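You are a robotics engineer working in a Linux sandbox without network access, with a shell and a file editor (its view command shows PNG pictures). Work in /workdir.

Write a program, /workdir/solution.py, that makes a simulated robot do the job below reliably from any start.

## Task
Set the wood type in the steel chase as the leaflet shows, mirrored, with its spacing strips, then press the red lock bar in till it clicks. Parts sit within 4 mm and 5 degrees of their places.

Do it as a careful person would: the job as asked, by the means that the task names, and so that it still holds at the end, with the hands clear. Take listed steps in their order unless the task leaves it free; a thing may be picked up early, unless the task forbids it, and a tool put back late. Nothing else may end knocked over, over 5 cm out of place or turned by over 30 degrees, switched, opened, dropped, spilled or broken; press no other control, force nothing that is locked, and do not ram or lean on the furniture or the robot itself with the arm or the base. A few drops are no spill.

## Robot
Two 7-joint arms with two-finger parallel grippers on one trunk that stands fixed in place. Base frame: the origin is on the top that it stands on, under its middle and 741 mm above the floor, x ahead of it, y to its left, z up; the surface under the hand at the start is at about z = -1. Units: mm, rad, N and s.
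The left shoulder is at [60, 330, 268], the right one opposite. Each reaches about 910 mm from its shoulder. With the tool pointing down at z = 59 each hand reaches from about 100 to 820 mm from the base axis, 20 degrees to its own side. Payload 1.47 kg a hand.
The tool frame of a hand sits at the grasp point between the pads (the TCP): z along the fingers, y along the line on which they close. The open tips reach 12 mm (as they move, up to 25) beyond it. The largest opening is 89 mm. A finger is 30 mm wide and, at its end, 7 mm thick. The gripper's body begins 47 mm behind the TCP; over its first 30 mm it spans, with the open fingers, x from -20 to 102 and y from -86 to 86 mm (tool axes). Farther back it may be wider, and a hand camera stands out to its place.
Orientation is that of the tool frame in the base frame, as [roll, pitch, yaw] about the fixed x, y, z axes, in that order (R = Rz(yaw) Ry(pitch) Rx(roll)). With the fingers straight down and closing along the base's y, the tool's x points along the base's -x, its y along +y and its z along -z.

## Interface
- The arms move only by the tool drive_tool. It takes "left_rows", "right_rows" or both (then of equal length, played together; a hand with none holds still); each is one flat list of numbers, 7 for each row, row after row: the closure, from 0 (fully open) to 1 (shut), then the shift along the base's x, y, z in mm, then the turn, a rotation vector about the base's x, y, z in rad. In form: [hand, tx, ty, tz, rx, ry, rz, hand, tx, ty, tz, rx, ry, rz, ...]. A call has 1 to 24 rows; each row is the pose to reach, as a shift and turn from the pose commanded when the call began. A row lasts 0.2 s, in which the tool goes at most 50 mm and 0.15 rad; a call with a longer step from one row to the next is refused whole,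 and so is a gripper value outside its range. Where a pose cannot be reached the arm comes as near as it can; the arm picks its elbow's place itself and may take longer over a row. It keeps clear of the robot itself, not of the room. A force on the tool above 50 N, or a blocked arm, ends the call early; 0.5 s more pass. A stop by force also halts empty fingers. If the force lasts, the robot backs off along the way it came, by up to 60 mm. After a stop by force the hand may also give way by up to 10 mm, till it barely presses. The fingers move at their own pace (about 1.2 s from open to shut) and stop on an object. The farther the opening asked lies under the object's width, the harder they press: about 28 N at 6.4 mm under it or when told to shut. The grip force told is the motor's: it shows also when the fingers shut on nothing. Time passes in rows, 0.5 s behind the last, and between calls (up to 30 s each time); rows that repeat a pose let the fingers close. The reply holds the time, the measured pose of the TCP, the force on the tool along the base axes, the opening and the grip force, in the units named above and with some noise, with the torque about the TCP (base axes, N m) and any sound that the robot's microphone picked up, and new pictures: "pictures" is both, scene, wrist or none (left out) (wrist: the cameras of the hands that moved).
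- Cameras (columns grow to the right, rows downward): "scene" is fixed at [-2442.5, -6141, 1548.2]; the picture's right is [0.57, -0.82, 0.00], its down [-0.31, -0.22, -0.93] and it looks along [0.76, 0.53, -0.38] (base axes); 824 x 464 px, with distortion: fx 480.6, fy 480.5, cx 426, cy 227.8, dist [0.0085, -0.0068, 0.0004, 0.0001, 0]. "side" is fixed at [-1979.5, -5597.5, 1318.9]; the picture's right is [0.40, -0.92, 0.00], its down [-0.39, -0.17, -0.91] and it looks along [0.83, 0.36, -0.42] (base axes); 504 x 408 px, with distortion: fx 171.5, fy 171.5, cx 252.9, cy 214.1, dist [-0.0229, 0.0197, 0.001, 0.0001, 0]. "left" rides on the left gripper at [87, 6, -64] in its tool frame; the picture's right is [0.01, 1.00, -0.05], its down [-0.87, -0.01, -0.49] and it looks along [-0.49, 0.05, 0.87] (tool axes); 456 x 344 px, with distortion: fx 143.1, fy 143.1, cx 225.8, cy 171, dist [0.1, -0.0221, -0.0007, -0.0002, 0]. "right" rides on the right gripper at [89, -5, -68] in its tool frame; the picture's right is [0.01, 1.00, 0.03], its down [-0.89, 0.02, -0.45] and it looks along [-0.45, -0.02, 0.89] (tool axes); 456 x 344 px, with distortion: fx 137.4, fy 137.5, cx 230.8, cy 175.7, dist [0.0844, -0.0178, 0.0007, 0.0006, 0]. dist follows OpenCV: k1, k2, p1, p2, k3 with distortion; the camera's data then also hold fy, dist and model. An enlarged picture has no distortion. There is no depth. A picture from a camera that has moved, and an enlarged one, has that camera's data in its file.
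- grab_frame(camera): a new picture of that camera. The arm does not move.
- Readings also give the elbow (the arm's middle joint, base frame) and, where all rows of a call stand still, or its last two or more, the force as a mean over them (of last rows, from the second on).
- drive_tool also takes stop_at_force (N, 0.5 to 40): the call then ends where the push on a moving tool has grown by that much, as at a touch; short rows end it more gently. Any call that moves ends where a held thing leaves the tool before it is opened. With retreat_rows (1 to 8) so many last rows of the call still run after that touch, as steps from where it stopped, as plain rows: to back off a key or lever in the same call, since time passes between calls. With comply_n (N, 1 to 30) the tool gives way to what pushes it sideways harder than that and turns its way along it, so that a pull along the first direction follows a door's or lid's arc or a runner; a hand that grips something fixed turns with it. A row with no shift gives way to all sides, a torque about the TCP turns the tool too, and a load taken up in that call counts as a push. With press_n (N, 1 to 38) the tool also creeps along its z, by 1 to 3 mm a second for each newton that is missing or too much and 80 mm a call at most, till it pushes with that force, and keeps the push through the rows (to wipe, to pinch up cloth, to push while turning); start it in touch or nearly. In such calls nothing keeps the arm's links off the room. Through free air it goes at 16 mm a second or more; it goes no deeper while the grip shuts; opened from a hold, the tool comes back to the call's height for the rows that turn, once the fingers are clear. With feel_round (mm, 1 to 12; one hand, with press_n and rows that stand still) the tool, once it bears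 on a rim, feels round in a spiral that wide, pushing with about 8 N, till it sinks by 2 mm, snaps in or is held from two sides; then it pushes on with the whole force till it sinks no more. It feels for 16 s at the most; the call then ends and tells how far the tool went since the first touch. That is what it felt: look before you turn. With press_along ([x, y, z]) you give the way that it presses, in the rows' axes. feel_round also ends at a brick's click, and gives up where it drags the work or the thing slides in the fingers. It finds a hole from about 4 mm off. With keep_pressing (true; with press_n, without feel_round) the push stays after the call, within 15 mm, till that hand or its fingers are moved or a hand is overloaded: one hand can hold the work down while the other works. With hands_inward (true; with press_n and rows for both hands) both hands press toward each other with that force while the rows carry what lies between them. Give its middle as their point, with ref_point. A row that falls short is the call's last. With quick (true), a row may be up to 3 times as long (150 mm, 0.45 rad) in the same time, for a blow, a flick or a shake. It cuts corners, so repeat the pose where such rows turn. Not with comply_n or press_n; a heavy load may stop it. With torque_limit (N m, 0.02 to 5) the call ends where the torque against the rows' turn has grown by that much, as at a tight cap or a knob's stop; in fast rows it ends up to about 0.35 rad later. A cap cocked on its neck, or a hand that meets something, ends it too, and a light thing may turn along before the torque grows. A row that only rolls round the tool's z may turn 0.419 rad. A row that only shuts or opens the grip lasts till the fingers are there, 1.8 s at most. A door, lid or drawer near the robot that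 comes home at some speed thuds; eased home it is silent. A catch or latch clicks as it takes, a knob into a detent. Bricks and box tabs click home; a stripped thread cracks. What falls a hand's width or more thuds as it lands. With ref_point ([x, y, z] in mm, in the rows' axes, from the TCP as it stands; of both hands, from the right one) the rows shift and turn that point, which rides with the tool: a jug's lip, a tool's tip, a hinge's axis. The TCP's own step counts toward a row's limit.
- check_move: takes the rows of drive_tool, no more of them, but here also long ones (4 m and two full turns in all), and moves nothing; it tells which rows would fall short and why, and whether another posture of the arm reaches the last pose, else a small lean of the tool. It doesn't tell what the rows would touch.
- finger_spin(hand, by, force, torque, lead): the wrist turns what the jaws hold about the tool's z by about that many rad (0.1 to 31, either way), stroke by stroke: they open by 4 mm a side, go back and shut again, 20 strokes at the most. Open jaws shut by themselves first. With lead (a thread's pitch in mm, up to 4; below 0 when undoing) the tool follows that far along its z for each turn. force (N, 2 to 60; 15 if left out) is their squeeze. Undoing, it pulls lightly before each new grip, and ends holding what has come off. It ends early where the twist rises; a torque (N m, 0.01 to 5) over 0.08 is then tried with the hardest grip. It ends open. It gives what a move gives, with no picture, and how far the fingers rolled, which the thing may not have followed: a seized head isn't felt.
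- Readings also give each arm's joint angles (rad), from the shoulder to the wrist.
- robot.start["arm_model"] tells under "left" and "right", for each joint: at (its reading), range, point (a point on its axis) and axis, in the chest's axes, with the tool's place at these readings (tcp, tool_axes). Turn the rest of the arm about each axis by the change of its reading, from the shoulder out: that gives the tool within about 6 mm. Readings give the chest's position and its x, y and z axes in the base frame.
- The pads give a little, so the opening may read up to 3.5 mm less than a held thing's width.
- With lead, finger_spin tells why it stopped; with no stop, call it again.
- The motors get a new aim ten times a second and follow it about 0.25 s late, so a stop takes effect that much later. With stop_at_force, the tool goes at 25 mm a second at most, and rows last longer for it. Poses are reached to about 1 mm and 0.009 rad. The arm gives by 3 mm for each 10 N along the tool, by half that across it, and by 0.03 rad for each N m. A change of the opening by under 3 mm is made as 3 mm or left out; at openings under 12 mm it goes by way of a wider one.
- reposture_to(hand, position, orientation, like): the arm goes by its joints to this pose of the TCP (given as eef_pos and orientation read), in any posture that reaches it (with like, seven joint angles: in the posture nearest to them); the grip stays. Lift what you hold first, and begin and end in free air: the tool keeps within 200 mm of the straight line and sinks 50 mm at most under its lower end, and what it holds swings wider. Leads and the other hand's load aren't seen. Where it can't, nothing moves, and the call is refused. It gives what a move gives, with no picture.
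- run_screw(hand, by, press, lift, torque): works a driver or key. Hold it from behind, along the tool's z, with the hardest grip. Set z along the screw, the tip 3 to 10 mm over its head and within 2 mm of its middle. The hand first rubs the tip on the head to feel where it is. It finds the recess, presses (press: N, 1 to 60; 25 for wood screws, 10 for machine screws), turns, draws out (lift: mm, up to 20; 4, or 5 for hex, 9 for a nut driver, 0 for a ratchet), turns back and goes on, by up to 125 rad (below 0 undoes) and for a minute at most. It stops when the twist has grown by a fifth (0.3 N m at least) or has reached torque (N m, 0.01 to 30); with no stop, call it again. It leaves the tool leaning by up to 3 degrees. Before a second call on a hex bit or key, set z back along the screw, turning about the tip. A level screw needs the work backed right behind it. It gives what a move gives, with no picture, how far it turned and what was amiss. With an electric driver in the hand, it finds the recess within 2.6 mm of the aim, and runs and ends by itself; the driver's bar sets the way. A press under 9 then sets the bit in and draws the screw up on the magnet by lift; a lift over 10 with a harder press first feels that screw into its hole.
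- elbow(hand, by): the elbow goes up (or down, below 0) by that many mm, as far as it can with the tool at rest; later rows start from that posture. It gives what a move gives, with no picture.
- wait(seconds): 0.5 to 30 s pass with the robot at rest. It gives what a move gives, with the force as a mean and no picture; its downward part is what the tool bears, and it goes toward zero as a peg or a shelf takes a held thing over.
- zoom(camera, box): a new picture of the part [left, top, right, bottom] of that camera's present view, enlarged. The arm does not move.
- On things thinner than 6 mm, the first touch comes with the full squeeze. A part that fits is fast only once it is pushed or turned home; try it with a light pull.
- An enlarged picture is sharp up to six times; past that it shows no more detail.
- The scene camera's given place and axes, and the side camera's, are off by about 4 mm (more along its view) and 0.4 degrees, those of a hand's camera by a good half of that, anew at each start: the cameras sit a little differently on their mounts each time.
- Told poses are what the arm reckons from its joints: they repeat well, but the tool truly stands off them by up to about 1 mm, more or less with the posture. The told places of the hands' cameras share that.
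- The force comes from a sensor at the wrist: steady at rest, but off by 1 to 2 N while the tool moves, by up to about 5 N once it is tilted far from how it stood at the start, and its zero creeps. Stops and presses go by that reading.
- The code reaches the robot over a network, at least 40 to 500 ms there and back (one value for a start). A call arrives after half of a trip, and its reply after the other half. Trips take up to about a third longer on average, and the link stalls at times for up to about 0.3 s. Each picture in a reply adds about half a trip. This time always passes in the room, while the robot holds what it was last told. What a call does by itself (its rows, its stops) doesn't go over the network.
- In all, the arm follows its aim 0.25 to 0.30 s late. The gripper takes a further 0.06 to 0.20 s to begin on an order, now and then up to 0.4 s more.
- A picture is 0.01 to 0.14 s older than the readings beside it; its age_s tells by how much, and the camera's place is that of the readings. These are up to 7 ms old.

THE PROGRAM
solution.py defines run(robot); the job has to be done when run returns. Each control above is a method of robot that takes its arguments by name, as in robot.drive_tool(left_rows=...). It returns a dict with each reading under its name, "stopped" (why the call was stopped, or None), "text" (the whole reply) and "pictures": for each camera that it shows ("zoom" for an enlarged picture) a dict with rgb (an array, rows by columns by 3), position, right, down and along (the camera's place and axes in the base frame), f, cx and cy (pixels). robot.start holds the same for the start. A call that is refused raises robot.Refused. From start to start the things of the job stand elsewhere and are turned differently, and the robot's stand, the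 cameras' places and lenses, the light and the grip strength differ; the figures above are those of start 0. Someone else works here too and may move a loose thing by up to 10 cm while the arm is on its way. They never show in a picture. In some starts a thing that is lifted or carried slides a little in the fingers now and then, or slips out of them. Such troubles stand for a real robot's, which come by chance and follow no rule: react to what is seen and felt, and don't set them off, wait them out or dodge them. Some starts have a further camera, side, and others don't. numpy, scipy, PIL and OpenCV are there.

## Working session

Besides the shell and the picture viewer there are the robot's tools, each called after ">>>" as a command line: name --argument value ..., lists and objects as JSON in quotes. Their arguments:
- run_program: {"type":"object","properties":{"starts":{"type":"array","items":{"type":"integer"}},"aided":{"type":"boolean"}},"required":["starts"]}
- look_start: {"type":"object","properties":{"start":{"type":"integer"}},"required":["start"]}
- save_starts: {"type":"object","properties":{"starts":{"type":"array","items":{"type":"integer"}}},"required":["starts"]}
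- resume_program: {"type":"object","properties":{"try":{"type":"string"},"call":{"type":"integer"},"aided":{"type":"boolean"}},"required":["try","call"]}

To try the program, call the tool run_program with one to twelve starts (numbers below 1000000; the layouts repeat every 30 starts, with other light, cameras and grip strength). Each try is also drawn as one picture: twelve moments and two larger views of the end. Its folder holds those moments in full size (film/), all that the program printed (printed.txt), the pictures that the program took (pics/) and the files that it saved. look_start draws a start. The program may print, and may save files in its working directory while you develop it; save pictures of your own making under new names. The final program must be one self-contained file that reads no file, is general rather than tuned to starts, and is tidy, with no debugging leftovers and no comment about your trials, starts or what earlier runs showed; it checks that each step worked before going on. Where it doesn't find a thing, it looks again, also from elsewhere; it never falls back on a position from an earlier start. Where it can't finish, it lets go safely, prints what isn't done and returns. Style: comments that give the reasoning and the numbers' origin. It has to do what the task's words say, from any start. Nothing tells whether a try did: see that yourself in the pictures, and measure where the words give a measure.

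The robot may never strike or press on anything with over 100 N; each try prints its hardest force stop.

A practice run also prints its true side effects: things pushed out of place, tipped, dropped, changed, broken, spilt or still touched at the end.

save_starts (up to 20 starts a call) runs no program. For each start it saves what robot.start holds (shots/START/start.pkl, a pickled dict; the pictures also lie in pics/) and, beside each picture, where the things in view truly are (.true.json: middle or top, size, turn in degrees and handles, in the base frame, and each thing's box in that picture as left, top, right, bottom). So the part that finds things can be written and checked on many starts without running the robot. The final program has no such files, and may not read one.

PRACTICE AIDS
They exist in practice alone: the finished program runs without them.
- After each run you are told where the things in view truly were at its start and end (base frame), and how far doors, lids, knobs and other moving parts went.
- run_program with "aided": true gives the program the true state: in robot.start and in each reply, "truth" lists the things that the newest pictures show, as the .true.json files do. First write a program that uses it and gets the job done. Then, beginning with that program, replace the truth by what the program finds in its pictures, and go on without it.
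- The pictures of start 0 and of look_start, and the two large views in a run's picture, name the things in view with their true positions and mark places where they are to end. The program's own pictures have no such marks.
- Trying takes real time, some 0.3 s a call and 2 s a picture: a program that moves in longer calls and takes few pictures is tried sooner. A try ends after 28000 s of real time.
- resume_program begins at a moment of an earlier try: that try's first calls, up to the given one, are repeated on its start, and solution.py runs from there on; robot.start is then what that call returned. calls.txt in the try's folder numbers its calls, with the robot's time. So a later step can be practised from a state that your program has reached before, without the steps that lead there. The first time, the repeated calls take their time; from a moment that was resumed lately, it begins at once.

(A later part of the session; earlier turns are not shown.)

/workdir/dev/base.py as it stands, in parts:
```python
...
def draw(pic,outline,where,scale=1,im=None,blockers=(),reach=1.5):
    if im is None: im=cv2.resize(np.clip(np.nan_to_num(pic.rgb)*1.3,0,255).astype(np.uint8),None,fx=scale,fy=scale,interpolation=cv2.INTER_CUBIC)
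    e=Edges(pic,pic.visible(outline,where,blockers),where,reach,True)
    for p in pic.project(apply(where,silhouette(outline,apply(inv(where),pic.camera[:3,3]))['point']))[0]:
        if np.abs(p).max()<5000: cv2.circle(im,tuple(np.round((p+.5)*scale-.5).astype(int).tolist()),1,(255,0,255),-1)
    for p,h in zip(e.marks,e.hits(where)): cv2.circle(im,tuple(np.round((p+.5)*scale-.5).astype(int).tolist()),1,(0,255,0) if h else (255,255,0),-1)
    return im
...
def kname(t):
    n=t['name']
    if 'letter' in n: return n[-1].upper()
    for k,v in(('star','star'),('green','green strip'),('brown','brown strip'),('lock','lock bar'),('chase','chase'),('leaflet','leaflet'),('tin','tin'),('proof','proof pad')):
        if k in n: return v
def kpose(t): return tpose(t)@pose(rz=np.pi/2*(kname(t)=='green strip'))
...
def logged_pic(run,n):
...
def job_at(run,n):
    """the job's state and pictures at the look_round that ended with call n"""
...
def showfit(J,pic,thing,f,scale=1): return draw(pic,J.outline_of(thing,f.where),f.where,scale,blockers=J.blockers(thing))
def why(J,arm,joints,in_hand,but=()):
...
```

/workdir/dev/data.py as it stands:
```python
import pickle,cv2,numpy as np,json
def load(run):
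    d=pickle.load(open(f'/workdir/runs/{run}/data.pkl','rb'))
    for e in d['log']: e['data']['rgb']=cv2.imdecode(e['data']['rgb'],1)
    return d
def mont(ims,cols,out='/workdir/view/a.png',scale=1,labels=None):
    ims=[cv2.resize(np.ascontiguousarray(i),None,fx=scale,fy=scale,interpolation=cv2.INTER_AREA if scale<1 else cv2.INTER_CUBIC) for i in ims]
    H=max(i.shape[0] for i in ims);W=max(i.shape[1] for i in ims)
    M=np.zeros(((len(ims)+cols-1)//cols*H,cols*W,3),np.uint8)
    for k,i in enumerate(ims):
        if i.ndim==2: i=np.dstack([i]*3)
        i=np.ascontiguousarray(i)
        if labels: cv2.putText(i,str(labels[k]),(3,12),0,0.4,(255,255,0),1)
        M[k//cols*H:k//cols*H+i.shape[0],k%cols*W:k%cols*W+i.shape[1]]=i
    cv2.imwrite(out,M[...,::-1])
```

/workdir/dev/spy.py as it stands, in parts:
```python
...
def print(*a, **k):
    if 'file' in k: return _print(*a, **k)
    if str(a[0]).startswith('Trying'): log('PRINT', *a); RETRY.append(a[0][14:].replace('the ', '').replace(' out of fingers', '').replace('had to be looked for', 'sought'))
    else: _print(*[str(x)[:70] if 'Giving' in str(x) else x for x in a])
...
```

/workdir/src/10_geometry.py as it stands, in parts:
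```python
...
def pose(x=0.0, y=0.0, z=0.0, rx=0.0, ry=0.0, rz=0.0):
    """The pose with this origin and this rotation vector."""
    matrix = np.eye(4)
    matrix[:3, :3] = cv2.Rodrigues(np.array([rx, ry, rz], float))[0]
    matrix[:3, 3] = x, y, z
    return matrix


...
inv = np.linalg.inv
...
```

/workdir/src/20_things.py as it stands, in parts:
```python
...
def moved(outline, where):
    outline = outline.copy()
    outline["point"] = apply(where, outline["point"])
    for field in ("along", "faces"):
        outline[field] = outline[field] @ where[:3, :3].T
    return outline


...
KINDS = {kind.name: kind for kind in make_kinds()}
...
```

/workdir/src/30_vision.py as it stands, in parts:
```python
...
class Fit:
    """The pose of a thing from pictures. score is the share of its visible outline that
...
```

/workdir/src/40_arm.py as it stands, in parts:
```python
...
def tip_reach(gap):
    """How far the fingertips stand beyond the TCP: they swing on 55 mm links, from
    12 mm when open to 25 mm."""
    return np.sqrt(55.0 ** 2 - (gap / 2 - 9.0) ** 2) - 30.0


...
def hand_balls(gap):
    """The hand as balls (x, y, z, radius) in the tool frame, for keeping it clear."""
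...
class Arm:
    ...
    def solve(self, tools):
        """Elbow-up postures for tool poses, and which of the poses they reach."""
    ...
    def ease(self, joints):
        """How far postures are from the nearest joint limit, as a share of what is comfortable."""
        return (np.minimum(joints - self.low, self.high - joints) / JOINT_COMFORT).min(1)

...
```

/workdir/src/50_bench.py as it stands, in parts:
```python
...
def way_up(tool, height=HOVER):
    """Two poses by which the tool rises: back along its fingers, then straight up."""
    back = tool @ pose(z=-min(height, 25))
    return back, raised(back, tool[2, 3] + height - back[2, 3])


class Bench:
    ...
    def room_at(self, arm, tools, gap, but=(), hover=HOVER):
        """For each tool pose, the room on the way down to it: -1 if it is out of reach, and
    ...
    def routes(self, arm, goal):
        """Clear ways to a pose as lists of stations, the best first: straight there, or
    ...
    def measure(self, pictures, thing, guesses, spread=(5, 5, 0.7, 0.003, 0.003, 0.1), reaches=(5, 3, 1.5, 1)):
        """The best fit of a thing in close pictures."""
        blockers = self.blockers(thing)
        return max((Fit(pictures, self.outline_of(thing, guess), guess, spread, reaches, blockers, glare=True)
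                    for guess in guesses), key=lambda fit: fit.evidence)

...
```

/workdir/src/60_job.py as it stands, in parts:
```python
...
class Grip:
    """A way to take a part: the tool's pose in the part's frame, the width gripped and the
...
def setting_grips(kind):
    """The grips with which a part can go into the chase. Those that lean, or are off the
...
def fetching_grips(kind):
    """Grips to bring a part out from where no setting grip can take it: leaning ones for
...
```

View /workdir/runs/019_start22/film.png

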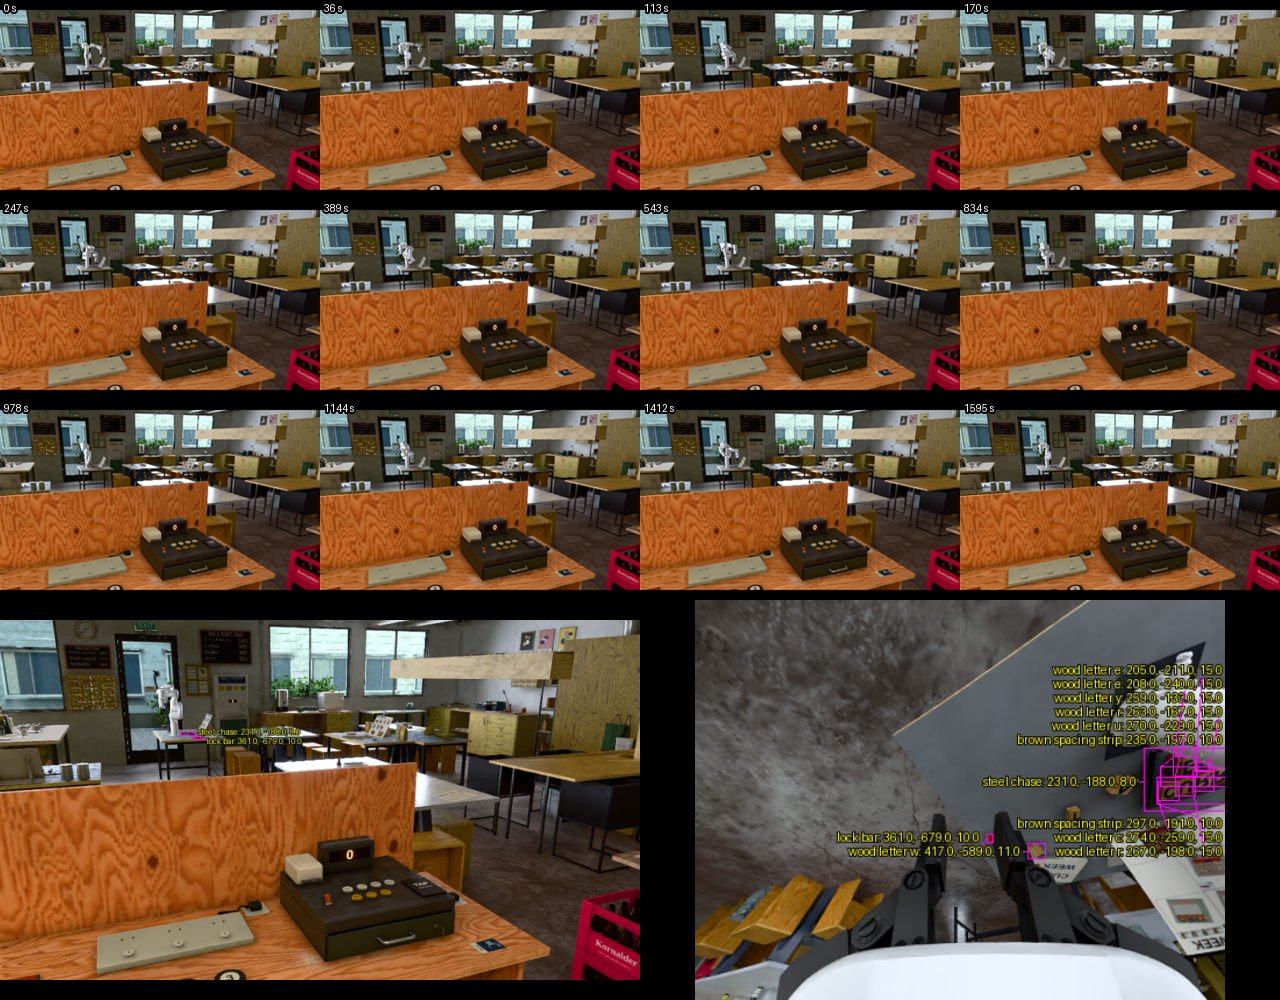

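```bash
cd /workdir/dev && cat > t21.py <<'E'
from base import *
run=sys.argv[1]; n=int(sys.argv[2])
J,pics,d=job_at(run,n)
t=[t for t in d['truth'] if kname(t)=='chase'][0]; g=kpose(t); J.chase.where=g
f=J.measure(pics,J.chase,[g]); print(f.score,f.evidence,f.where[:3,3])
for p in pics:
    h=J.measure([p],J.chase,[g]); print(' ',h.score,h.evidence,h.where[:3,3])
mont([showfit(J,p,J.chase,f) for p in pics],1)
E
python3 t21.py 019_start22 639; cd ..; for r in 0 1 5 7 14 20 21 22; do grep -h '\. repos' runs/019_start$r/log.txt | awk '{g=$NF} /gap (4[12]\.|1[129]\.|20\.)/' | sed 's/.*repos . 0 \[//; s/\].*//' | awk '$3>100{printf "%d ", $3} END{print "of", NR}'; done
```

```text
0.42990654205607476 -300 [ 231.27 -188.49   -0.31]
  0.40813648293963256 -140 [ 231.47 -189.01   -0.34]
  0.4623338257016248 -51 [ 230.95 -188.74   -1.04]
  0.5404255319148936 57 [ 231.49 -188.58    0.31]
130 of 11
of 29
of 27
123 168 256 344 of 34
101 102 101 101 101 101 of 49
of 26
215 215 216 215 127 128 128 of 35
124 124 124 124 109 110 110 188 266 345 345 344 345 345 345 345 344 227 110 109 110 109 109 109 110 109 109 109 109 109 109 109 110 110 109 109 109 109 109 188 267 345 344 345 of 73
```

View /workdir/view/a.png

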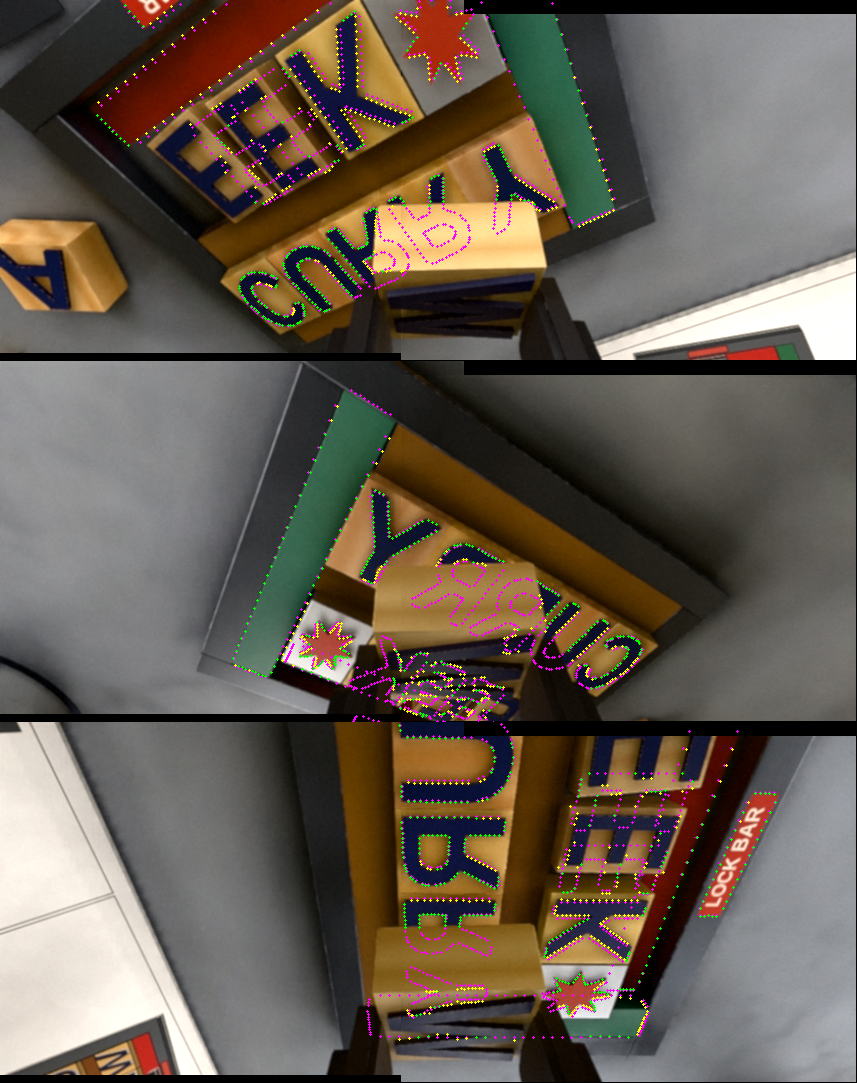

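```bash
cd /workdir/dev && cat > t22.py <<'E'
from base import *
import time
J,pics,d=job_at('019_start22',187)
parts=[p for p in J.parts if p.name=='R']; print([p.where[:3,3] if p.where is not None else None for p in parts])
for part,where in ((parts[0],pose(40.8,-90,-.26,rz=-1.252)),(parts[1],pose(-72.4,64.3,-.26,rz=-2.959))):
  for p in parts: p.where=None
  part.where=where; print('PART',where[:3,3])
  for arm in J.arms:
    opts=[]
    for g in fetching_grips(part.kind):
        tool=where@g.tool
        js,good=arm.solve([tool,*way_up(tool)])
        if good.all():
            r=J.room_at(arm,[tool],g.gap)[0]
            opts.append((r,g,tool,js))
    for r,g,tool,js in sorted(opts,key=lambda o:-o[0])[:6]:
        arm.gap=g.gap; t0=time.time(); n=len(list(J.routes(arm,way_up(tool)[1])))
        print(arm.name,round(r,2),g.width,tool[:3,2],tool[:3,0],'ease',arm.ease(js).min().round(2),why(J,arm,js,hand_balls(g.gap))[:2],'routes',n,round(time.time()-t0,1))
E
python3 t22.py; cd ..; W=150 dev/lg 019_start7 | grep -B3 -A3 "PRINT" | head -50; grep -n 'repos.* 34[45].*gap \(4[12]\|1[12]\|20\)' runs/019_start7/log.txt | head
```

```text
[None, array([-74.9 ,  69.57,  -0.26])]
PART [ 40.8  -90.    -0.26]
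left 0.53 32.0 [-0.74 -0.25 -0.62] [-0.59 -0.19  0.78] ease 0.54 [(0.53, 'foot2', (0, 40)), (0.56, 'foot0', (0, 57))] routes 18 0.5
left 0.35 32.0 [-0.82 -0.27 -0.5 ] [-0.47 -0.16  0.87] ease 0.35 [(0.58, 'foot0', (0, 57)), (0.79, 'R', (0, 25))] routes 18 0.5
left -0.03 32.0 [-0.65 -0.21 -0.73] [-0.69 -0.23  0.68] ease 0.79 [(-0.03, 'foot2', (0, 40)), (0.44, 'foot0', (0, 41))] routes 17 0.5
left -0.45 32.0 [-0.54 -0.18 -0.83] [ 0.78  0.26 -0.56] ease 3.29 [(-0.45, 'foot2', (1, 19)), (0.2, 'foot0', (0, 20))] routes 0 0.5
left -0.45 32.0 [-0.54 -0.18 -0.83] [-0.78 -0.26  0.56] ease 1.1 [(-0.45, 'foot2', (1, 40)), (0.2, 'foot0', (0, 41))] routes 0 0.5
left -0.77 42.0 [-0.09  0.28 -0.96] [ 0.3  -0.91 -0.3 ] ease 2.96 [(-0.77, 'foot3', (0, 7)), (0.78, 'column', (2, 10))] routes 0 0.5
right 0.08 32.0 [-0.74 -0.25 -0.62] [-0.59 -0.19  0.78] ease 0.08 [(0.53, 'foot2', (0, 40)), (0.56, 'foot0', (0, 57))] routes 15 0.5
right 0.06 42.0 [-0. -0. -1.] [ 0.31 -0.95  0.  ] ease 0.06 [(0.35, 'R', (0, 22)), (0.95, 'foot2', (0, 12))] routes 15 0.5
right 0.06 42.0 [-0. -0. -1.] [ 0.31 -0.95  0.  ] ease 0.06 [(0.35, 'R', (0, 28)), (1.27, 'foot2', (0, 12))] routes 15 0.5
right 0.04 42.0 [-0. -0. -1.] [ 0.31 -0.95  0.  ] ease 0.04 [(0.52, 'foot2', (0, 12)), (0.79, 'R', (0, 25))] routes 10 0.5
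right 0.04 42.0 [-0. -0. -1.] [ 0.31 -0.95  0.  ] ease 0.04 [(0.35, 'R', (0, 28)), (0.52, 'foot2', (0, 12))] routes 10 0.5
right 0.04 42.0 [-0. -0. -1.] [ 0.31 -0.95  0.  ] ease 0.04 [(0.35, 'R', (0, 28)), (0.83, 'foot3', (0, 12))] routes 12 0.5
PART [-72.4   64.3   -0.26]
left 0.62 42.0 [ 0.67  0.12 -0.73] [-0.72 -0.13 -0.68] ease 0.93 [(0.62, 'foot2', (2, 23)), (0.73, 'foot0', (0, 22))] routes 0 0.6
left 0.34 42.0 [ 0.56  0.1  -0.83] [-0.81 -0.15 -0.56] ease 1.06 [(0.34, 'foot2', (0, 19)), (0.45, 'foot3', (0, 17))] routes 0 0.6
left 0.26 42.0 [ 0.56  0.1  -0.83] [0.81 0.15 0.56] ease 0.26 [(0.34, 'foot2', (0, 40)), (0.45, 'foot3', (0, 38))] routes 0 0.6
left 0.21 32.0 [ 0.08 -0.43 -0.9 ] [-0.16  0.89 -0.43] ease 0.21 [(0.79, 'R', (0, 52)), (1.03, 'foot0', (0, 43))] routes 2 0.5
left 0.16 42.0 [ 0.67  0.12 -0.73] [0.72 0.13 0.68] ease 0.16 [(0.62, 'foot2', (2, 53)), (0.73, 'foot0', (0, 52))] routes 0 0.6
left 0.09 42.0 [ 0.77  0.14 -0.62] [0.61 0.11 0.78] ease 0.09 [(0.79, 'R', (0, 43)), (0.82, 'foot0', (0, 52))] routes 0 0.6
right 0.62 42.0 [ 0.67  0.12 -0.73] [0.72 0.13 0.68] ease 0.66 [(0.62, 'foot2', (2, 53)), (0.73, 'foot0', (0, 52))] routes 0 0.6
right 0.62 42.0 [ 0.67  0.12 -0.73] [-0.72 -0.13 -0.68] ease 1.18 [(0.62, 'foot2', (2, 23)), (0.73, 'foot0', (0, 22))] routes 0 0.6
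right 0.54 42.0 [ 0.77  0.14 -0.62] [0.61 0.11 0.78] ease 0.54 [(0.79, 'R', (0, 25)), (0.82, 'foot0', (0, 52))] routes 0 0.6
right 0.44 42.0 [ 0.85  0.16 -0.5 ] [0.49 0.09 0.87] ease 0.44 [(0.79, 'R', (0, 22)), (0.83, 'foot2', (2, 52))] routes 0 0.6
right -0.16 42.0 [ 0.56  0.1  -0.83] [0.81 0.15 0.56] ease 0.83 [(-0.16, 'foot3', (0, 8)), (0.34, 'foot2', (0, 40))] routes 0 0.6
right -0.16 42.0 [ 0.56  0.1  -0.83] [-0.81 -0.15 -0.56] ease 1.37 [(-0.16, 'foot3', (0, 8)), (0.34, 'foot2', (0, 19))] routes 0 0.6
[184 298] inspected R True [144.14 180.55 -1.86] [0. 0. 2685.] lean 0.02 score 0.97 ev 431 seen 1.00 err [0.14 0.55 -0.2 ] -0.2deg tilt 0
[184 298] TROUBLE sight the R had to be looked for
[184 298] TROUBLE pick the R had to be looked for
[184 298] PRINT Trying again: the R had to be looked for.
[184 298] pick R
[184 298] grip right tilt 0.0 width 42 gap 55 [0.5 0. 13.5]
[187 309] . drive r 2 [142.7 180.4 77.7] F [-0.5 -0.7 0.8] gap 54.7 
--
[391 624] REFUSED reposture_to [206.47 -315.57 80.1 ] it found no way there; nothing moved
[392 624] REFUSED reposture_to [206.47 -315.57 80.1 ] it found no way there; nothing moved
[392 624] TROUBLE pick the left arm has no clear way
[392 624] PRINT Trying again: the left arm has no clear way.
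[392 624] pick lock bar
[392 624] grip left tilt 0.0 width 12 gap 20 [0 -4 15]
[394 630] REFUSED reposture_to [206.47 -315.57 80.1 ] it found no way there; nothing moved
[395 630] REFUSED reposture_to [206.47 -315.57 80.1 ] it found no way there; nothing moved
[396 630] REFUSED reposture_to [206.47 -315.57 80.1 ] it found no way there; nothing moved
[396 630] TROUBLE pick the left arm has no clear way
[396 630] PRINT Trying again: the left arm has no clear way.
[396 630] pick lock bar
[396 630] grip left tilt 0.0 width 12 gap 20 [0 -4 15]
[398 635] REFUSED reposture_to [206.47 -315.57 80.1 ] it found no way there; nothing moved
[399 635] REFUSED reposture_to [206.47 -315.57 80.1 ] it found no way there; nothing moved
[400 635] REFUSED reposture_to [206.47 -315.57 80.1 ] it found no way there; nothing moved
[400 635] TROUBLE pick the left arm has no clear way
[400 635] PRINT Trying again: the left arm has no clear way.
[400 635] pick lock bar
[400 635] grip right tilt 0.6 width 24.0 gap 37.0 [0 0 3]
[401 638] . drive r 2 [-62.4 -690. 345.5] F [-1. -1.6 0.7] gap 36.8 
```

```bash
cd /workdir && W=160 dev/lg 019_start14 | grep -v 'TROUBLE' | grep -B5 -A2 "PRINT" | grep -v 'sight . chase' | head -70; for r in 0 1 5 7 14 20 21 22; do grep -h ' sight ' runs/019_start$r/log.txt | grep -v chase | sed 's/.*seen \([0-9.]*\).*/\1/' | sort -n | head -4 | tr '\n' ' '; echo -n ' | '; grep -h ' sight . chase' runs/019_start$r/log.txt | sed 's/.*seen \([0-9.]*\).*/\1/' | sort -n | head -3 | tr '\n' ' '; echo -n ' | ';  grep -h ' sight . chase' runs/019_start$r/log.txt | sed 's/.*score \([0-9.]*\).*/\1/' | sort -n | head -3 | tr '\n' ' '; echo; done
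```

```text
[63 118] recognised; missing []
[63 118] inspected chase False [182.36 35.45 -10.86] [0. 0. -22.] lean 0.01 score 0.57 ev 43 seen 1.00 err [0.05 -0.65 -2.17] 0.1deg tilt 0
[63 118] inspect chase 
[72 131] recognised; missing []
[72 131] inspected chase False [181.23 39.75 -11.21] [0. 0. -22.] lean 0.02 score 0.55 ev 29 seen 1.00 err [0.12 -0.65 -2.68] -0.3deg tilt 0
[72 131] PRINT Trying again: the chase had to be looked for.
--
[324 647] sight r star [310.57 -136.64 -8.17] [1. -0. 2085.] score 0.96 weak 0.92 seen 1.00 err [0.57 -0.64 0.33] -0.5deg tilt 0 
[325 652] . drive r 21 [309.2 -134.9 33.5] F [0.3 0.3 0.3] gap 55.1 
[326 655] . drive r 2 [309.1 -134.7 33.7] F [-0.1 0.2 0.4] gap 42.2 
[327 655] held star tips [-7.98 -0.15 21.32] axis [-489.49 0.7 ] yaw -0 score 0.98 weak 0.92 seen 0.40 err [0.56 -1.64 0.22] 0.4deg tilt 0
[328 658] . drive r 5 [303.3 -124.3 75.7] F [0.2 0.3 0.2] gap 33.3 stopped in row 5: the held thing left the tool
[328 658] PRINT Trying again: the star slipped out of the fingers.
[328 658] search star 
[328 658] inspect star 
--
[343 686] held star tips [-9.88 0.29 20.34] axis [-529.4 -0.61] yaw -0 score 0.96 weak 0.92 seen 0.38 err [-0.69 -0.16 1.49] 0.2deg tilt 0
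[344 688] . drive r 5 [308.8 -137.9 75.9] F [0.3 -0.1 -0.7] gap 42.2 
[344 688] set_in right star
[347 690] held star tips [-14.44 0.73 18.67] axis [-558. -0.55] yaw 1 score 0.82 weak 0.77 seen 0.29 err [4.26 -1.3 2.47] -0.3deg tilt 3
[347 690] PRINT Trying again: the star slid in the fingers.
[347 690] set_aside right
[350 696] held star tips [-10.06 -0.28 19.03] axis [-434.75 -0.54] yaw 0 score 0.93 weak 0.85 seen 0.29 err [-0.42 -0.51 1.09] 0.2deg tilt 5
--
[359 718] set_in right star
[363 721] held star tips [-13.32 0.84 22.39] axis [-520.69 0.99] yaw 3 score 0.93 weak 0.93 seen 0.29 err [3.28 -1.33 1.96] 0.5deg tilt 2
[364 727] . drive r 20 [131.9 10.4 45.3] F [0.3 -0.9 1.4] gap 42.2 stopped in row 19: the force
[365 729] . drive r 4 [132.2 10.2 76.4] F [0.2 -0.1 -0.4] gap 42.2 
[365 729] PRINT Trying again: the star caught on something.
[365 729] set_in right star
[368 730] held star tips [-9.32 0.52 19.95] axis [-165.11 1.81] yaw -2 score 0.89 weak 0.83 seen 0.94 err [-1.53 -0.47 0.5 ] -0.2deg tilt 21
[368 730] PRINT Trying again: the star slid in the fingers.
[368 730] set_aside right
[371 736] held star tips [-8.72 0.34 20.36] axis [-179.42 1.42] yaw -3 score 0.94 weak 0.92 seen 0.94 err [-0.32 -1.39 -0.57] -0.0deg tilt 1
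--
[384 761] held star tips [-13.54 1.21 20.88] axis [-558.2 -0.14] yaw -3 score 0.90 weak 0.90 seen 0.29 err [4.29 -1.12 3.29] -0.3deg tilt 2
[385 767] . drive r 21 [131.9 9.4 44.9] F [0.1 0. -0.4] gap 42.2 stopped in row 18: the force
[386 769] . drive r 4 [131.5 9. 74.6] F [0.1 0.1 -0.7] gap 42.2 
[386 769] review
[396 783] REVIEWED g-0.4+0.4 b-0.5+0.5 Y+0.5-0.5 R+0.4-0.5 R+0.4-0.5 U+0.5-0.8 C+1.7-0.6 b+0.2-0.3
[396 783] PRINT Trying again: the star caught on something.
[396 783] set_in right star
--
[477 955] set_aside right
[481 961] held E tips [-2.07 -0.41 15.98] axis [674.39 1.47] yaw 0 score 1.00 weak 1.00 seen 0.25 err [0.14 -0.79 -1.25] 0.2deg tilt 5
[482 967] . drive r 22 [125. -106.8 34.5] F [0.3 0. 0.2] gap 42.2 stopped in row 21: the force
[483 968] . drive r 3 [124.3 -107.2 67.8] F [0.5 0.5 -0.4] gap 42.2 
[494 985] recognised; missing []
[494 985] PRINT Trying again: something lay where the E was to be laid down.
[494 985] set_aside right
[497 991] held E tips [-2.78 -0.19 16.1 ] axis [660.06 0.43] yaw -1 score 1.00 weak 1.00 seen 0.25 err [-2. 1.87 -0.88] -0.2deg tilt 8
--
[518 1037] . drive r 2 [360.7 287.4 70.9] F [0.1 0.5 -0.1] gap 55.1 
[519 1037] search W 
[519 1037] inspect W 
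[528 1049] recognised; missing []
[528 1049] inspected W True [368.29 340.66 -8.06] [-0. -0. -3094.] lean 0.02 score 0.93 ev 438 seen 1.00 err [-0.71 -0.34 0.82] -0.3deg tilt 0
[528 1049] PRINT Trying again: the W had to be looked for.
[528 1049] pick W
[528 1049] grip right tilt 0.15 width 44.0 gap 57.0 [0 0 6]
0.65 0.66 0.82 0.84  | 0.54 0.55 0.55  | 0.84 0.85 0.91 
0.36 0.37 0.59 0.70  | 0.41 0.47 0.47  | 0.83 0.84 0.84 
[144   233]  TROUBLE sight the brown strip had to be looked for 0.30 0.59 0.59  | 0.45 0.52 0.54  | 0.72 0.74 0.74 
[184   298]  TROUBLE sight the R had to be looked for 0.58 0.66 0.73  | 0.36 0.40 0.45  | 0.86 0.87 0.87 
[528  1049]  TROUBLE sight the W had to be looked for 0.34 0.52 0.62  | 0.22 0.47 0.52  | 0.87 0.89 0.89 
0.66 0.66 0.68 0.89  | 0.28 0.38 0.43  | 0.72 0.76 0.80 
[203   365]  TROUBLE sight the R had to be looked for 0.60 0.64 0.65  | 0.48 0.56 0.58  | 0.80 0.83 0.83 
0.27 0.60 0.60 0.63  | 0.14 0.19 0.19  | 0.75 0.78 0.78 
```

```bash
cd /workdir/dev && cat > t23.py <<'E'
from base import *
run='019_start14'; ims=[]
for n in (327,343,347,363,384,481):
    pic,last=logged_pic(run,n); arm=pic.arm; tool=pic.told@inv(arm.mount)
    name='E' if n==481 else 'star'
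    k=KINDS[name]; g=[g for g in setting_grips(k) if abs(g.tips[0]+9)<.1 and abs(g.tool[0,2]+.48)<.05]
    best=None
    if n==481: g=[Grip((0,0,6),42,t,a) for t in (0,np.pi) for a in (-.75,.75)]
    for gg in g:
        pads=tool@pose(z=tip_reach(arm.gap)-5); hold=inv(pads)@tool@inv(gg.tool)
        for reaches in ((5,3,1.5,1),(2,1.5,1)):
            f=Fit([pic],moved(k.outline,hold),pads,(4,2,3,.01,.1,.02),reaches,glare=True)
            print(n,reaches,round(f.score,2),f.evidence,round(f.seen,2),f.change)
            if best is None or f.evidence>best[0].evidence: best=f,hold
    ims.append(draw(pic,k.outline,best[0].where@best[1]))
mont(ims,3)
E
python3 t23.py | grep -v ' -[0-9]* 0'
```

```text
327 (5, 3, 1.5, 1) 0.98 54 0.41 [-0.64  0.19  0.45 -0.    0.01  0.  ]
327 (2, 1.5, 1) 0.98 54 0.41 [-0.64  0.19  0.45 -0.    0.01  0.  ]
343 (5, 3, 1.5, 1) 0.98 54 0.41 [ 0.53  0.28 -1.75  0.    0.07  0.  ]
343 (2, 1.5, 1) 0.88 42 0.41 [-0.46  0.17  0.02 -0.    0.01  0.  ]
343 (5, 3, 1.5, 1) 0.54 5 0.48 [-0.14 -0.84  0.27 -0.   -0.17  0.  ]
347 (5, 3, 1.5, 1) 0.95 50 0.41 [ 0.58  0.4  -3.53  0.   -0.15 -0.  ]
347 (2, 1.5, 1) 0.77 30 0.41 [ 0.52  0.12 -0.83 -0.    0.01  0.  ]
363 (5, 3, 1.5, 1) 0.82 36 0.41 [ 4.17  0.15  1.43 -0.   -0.13  0.  ]
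363 (2, 1.5, 1) 0.91 46 0.41 [ 0.91  0.17  2.62 -0.    0.01  0.  ]
384 (5, 3, 1.5, 1) 0.77 30 0.41 [ 4.48  0.24 -0.19  0.   -0.14 -0.  ]
384 (2, 1.5, 1) 0.84 38 0.41 [ 0.43  0.35  1.32  0.    0.02 -0.  ]
481 (5, 3, 1.5, 1) 1.0 35 0.25 [-1.31  0.21  0.51 -0.   -0.02  0.  ]
481 (2, 1.5, 1) 1.0 35 0.25 [-1.31  0.21  0.51 -0.   -0.02  0.  ]
481 (5, 3, 1.5, 1) 1.0 35 0.25 [-1.31  0.21  0.51 -0.   -0.02  0.  ]
481 (2, 1.5, 1) 1.0 35 0.25 [-1.31  0.21  0.51 -0.   -0.02  0.  ]
```

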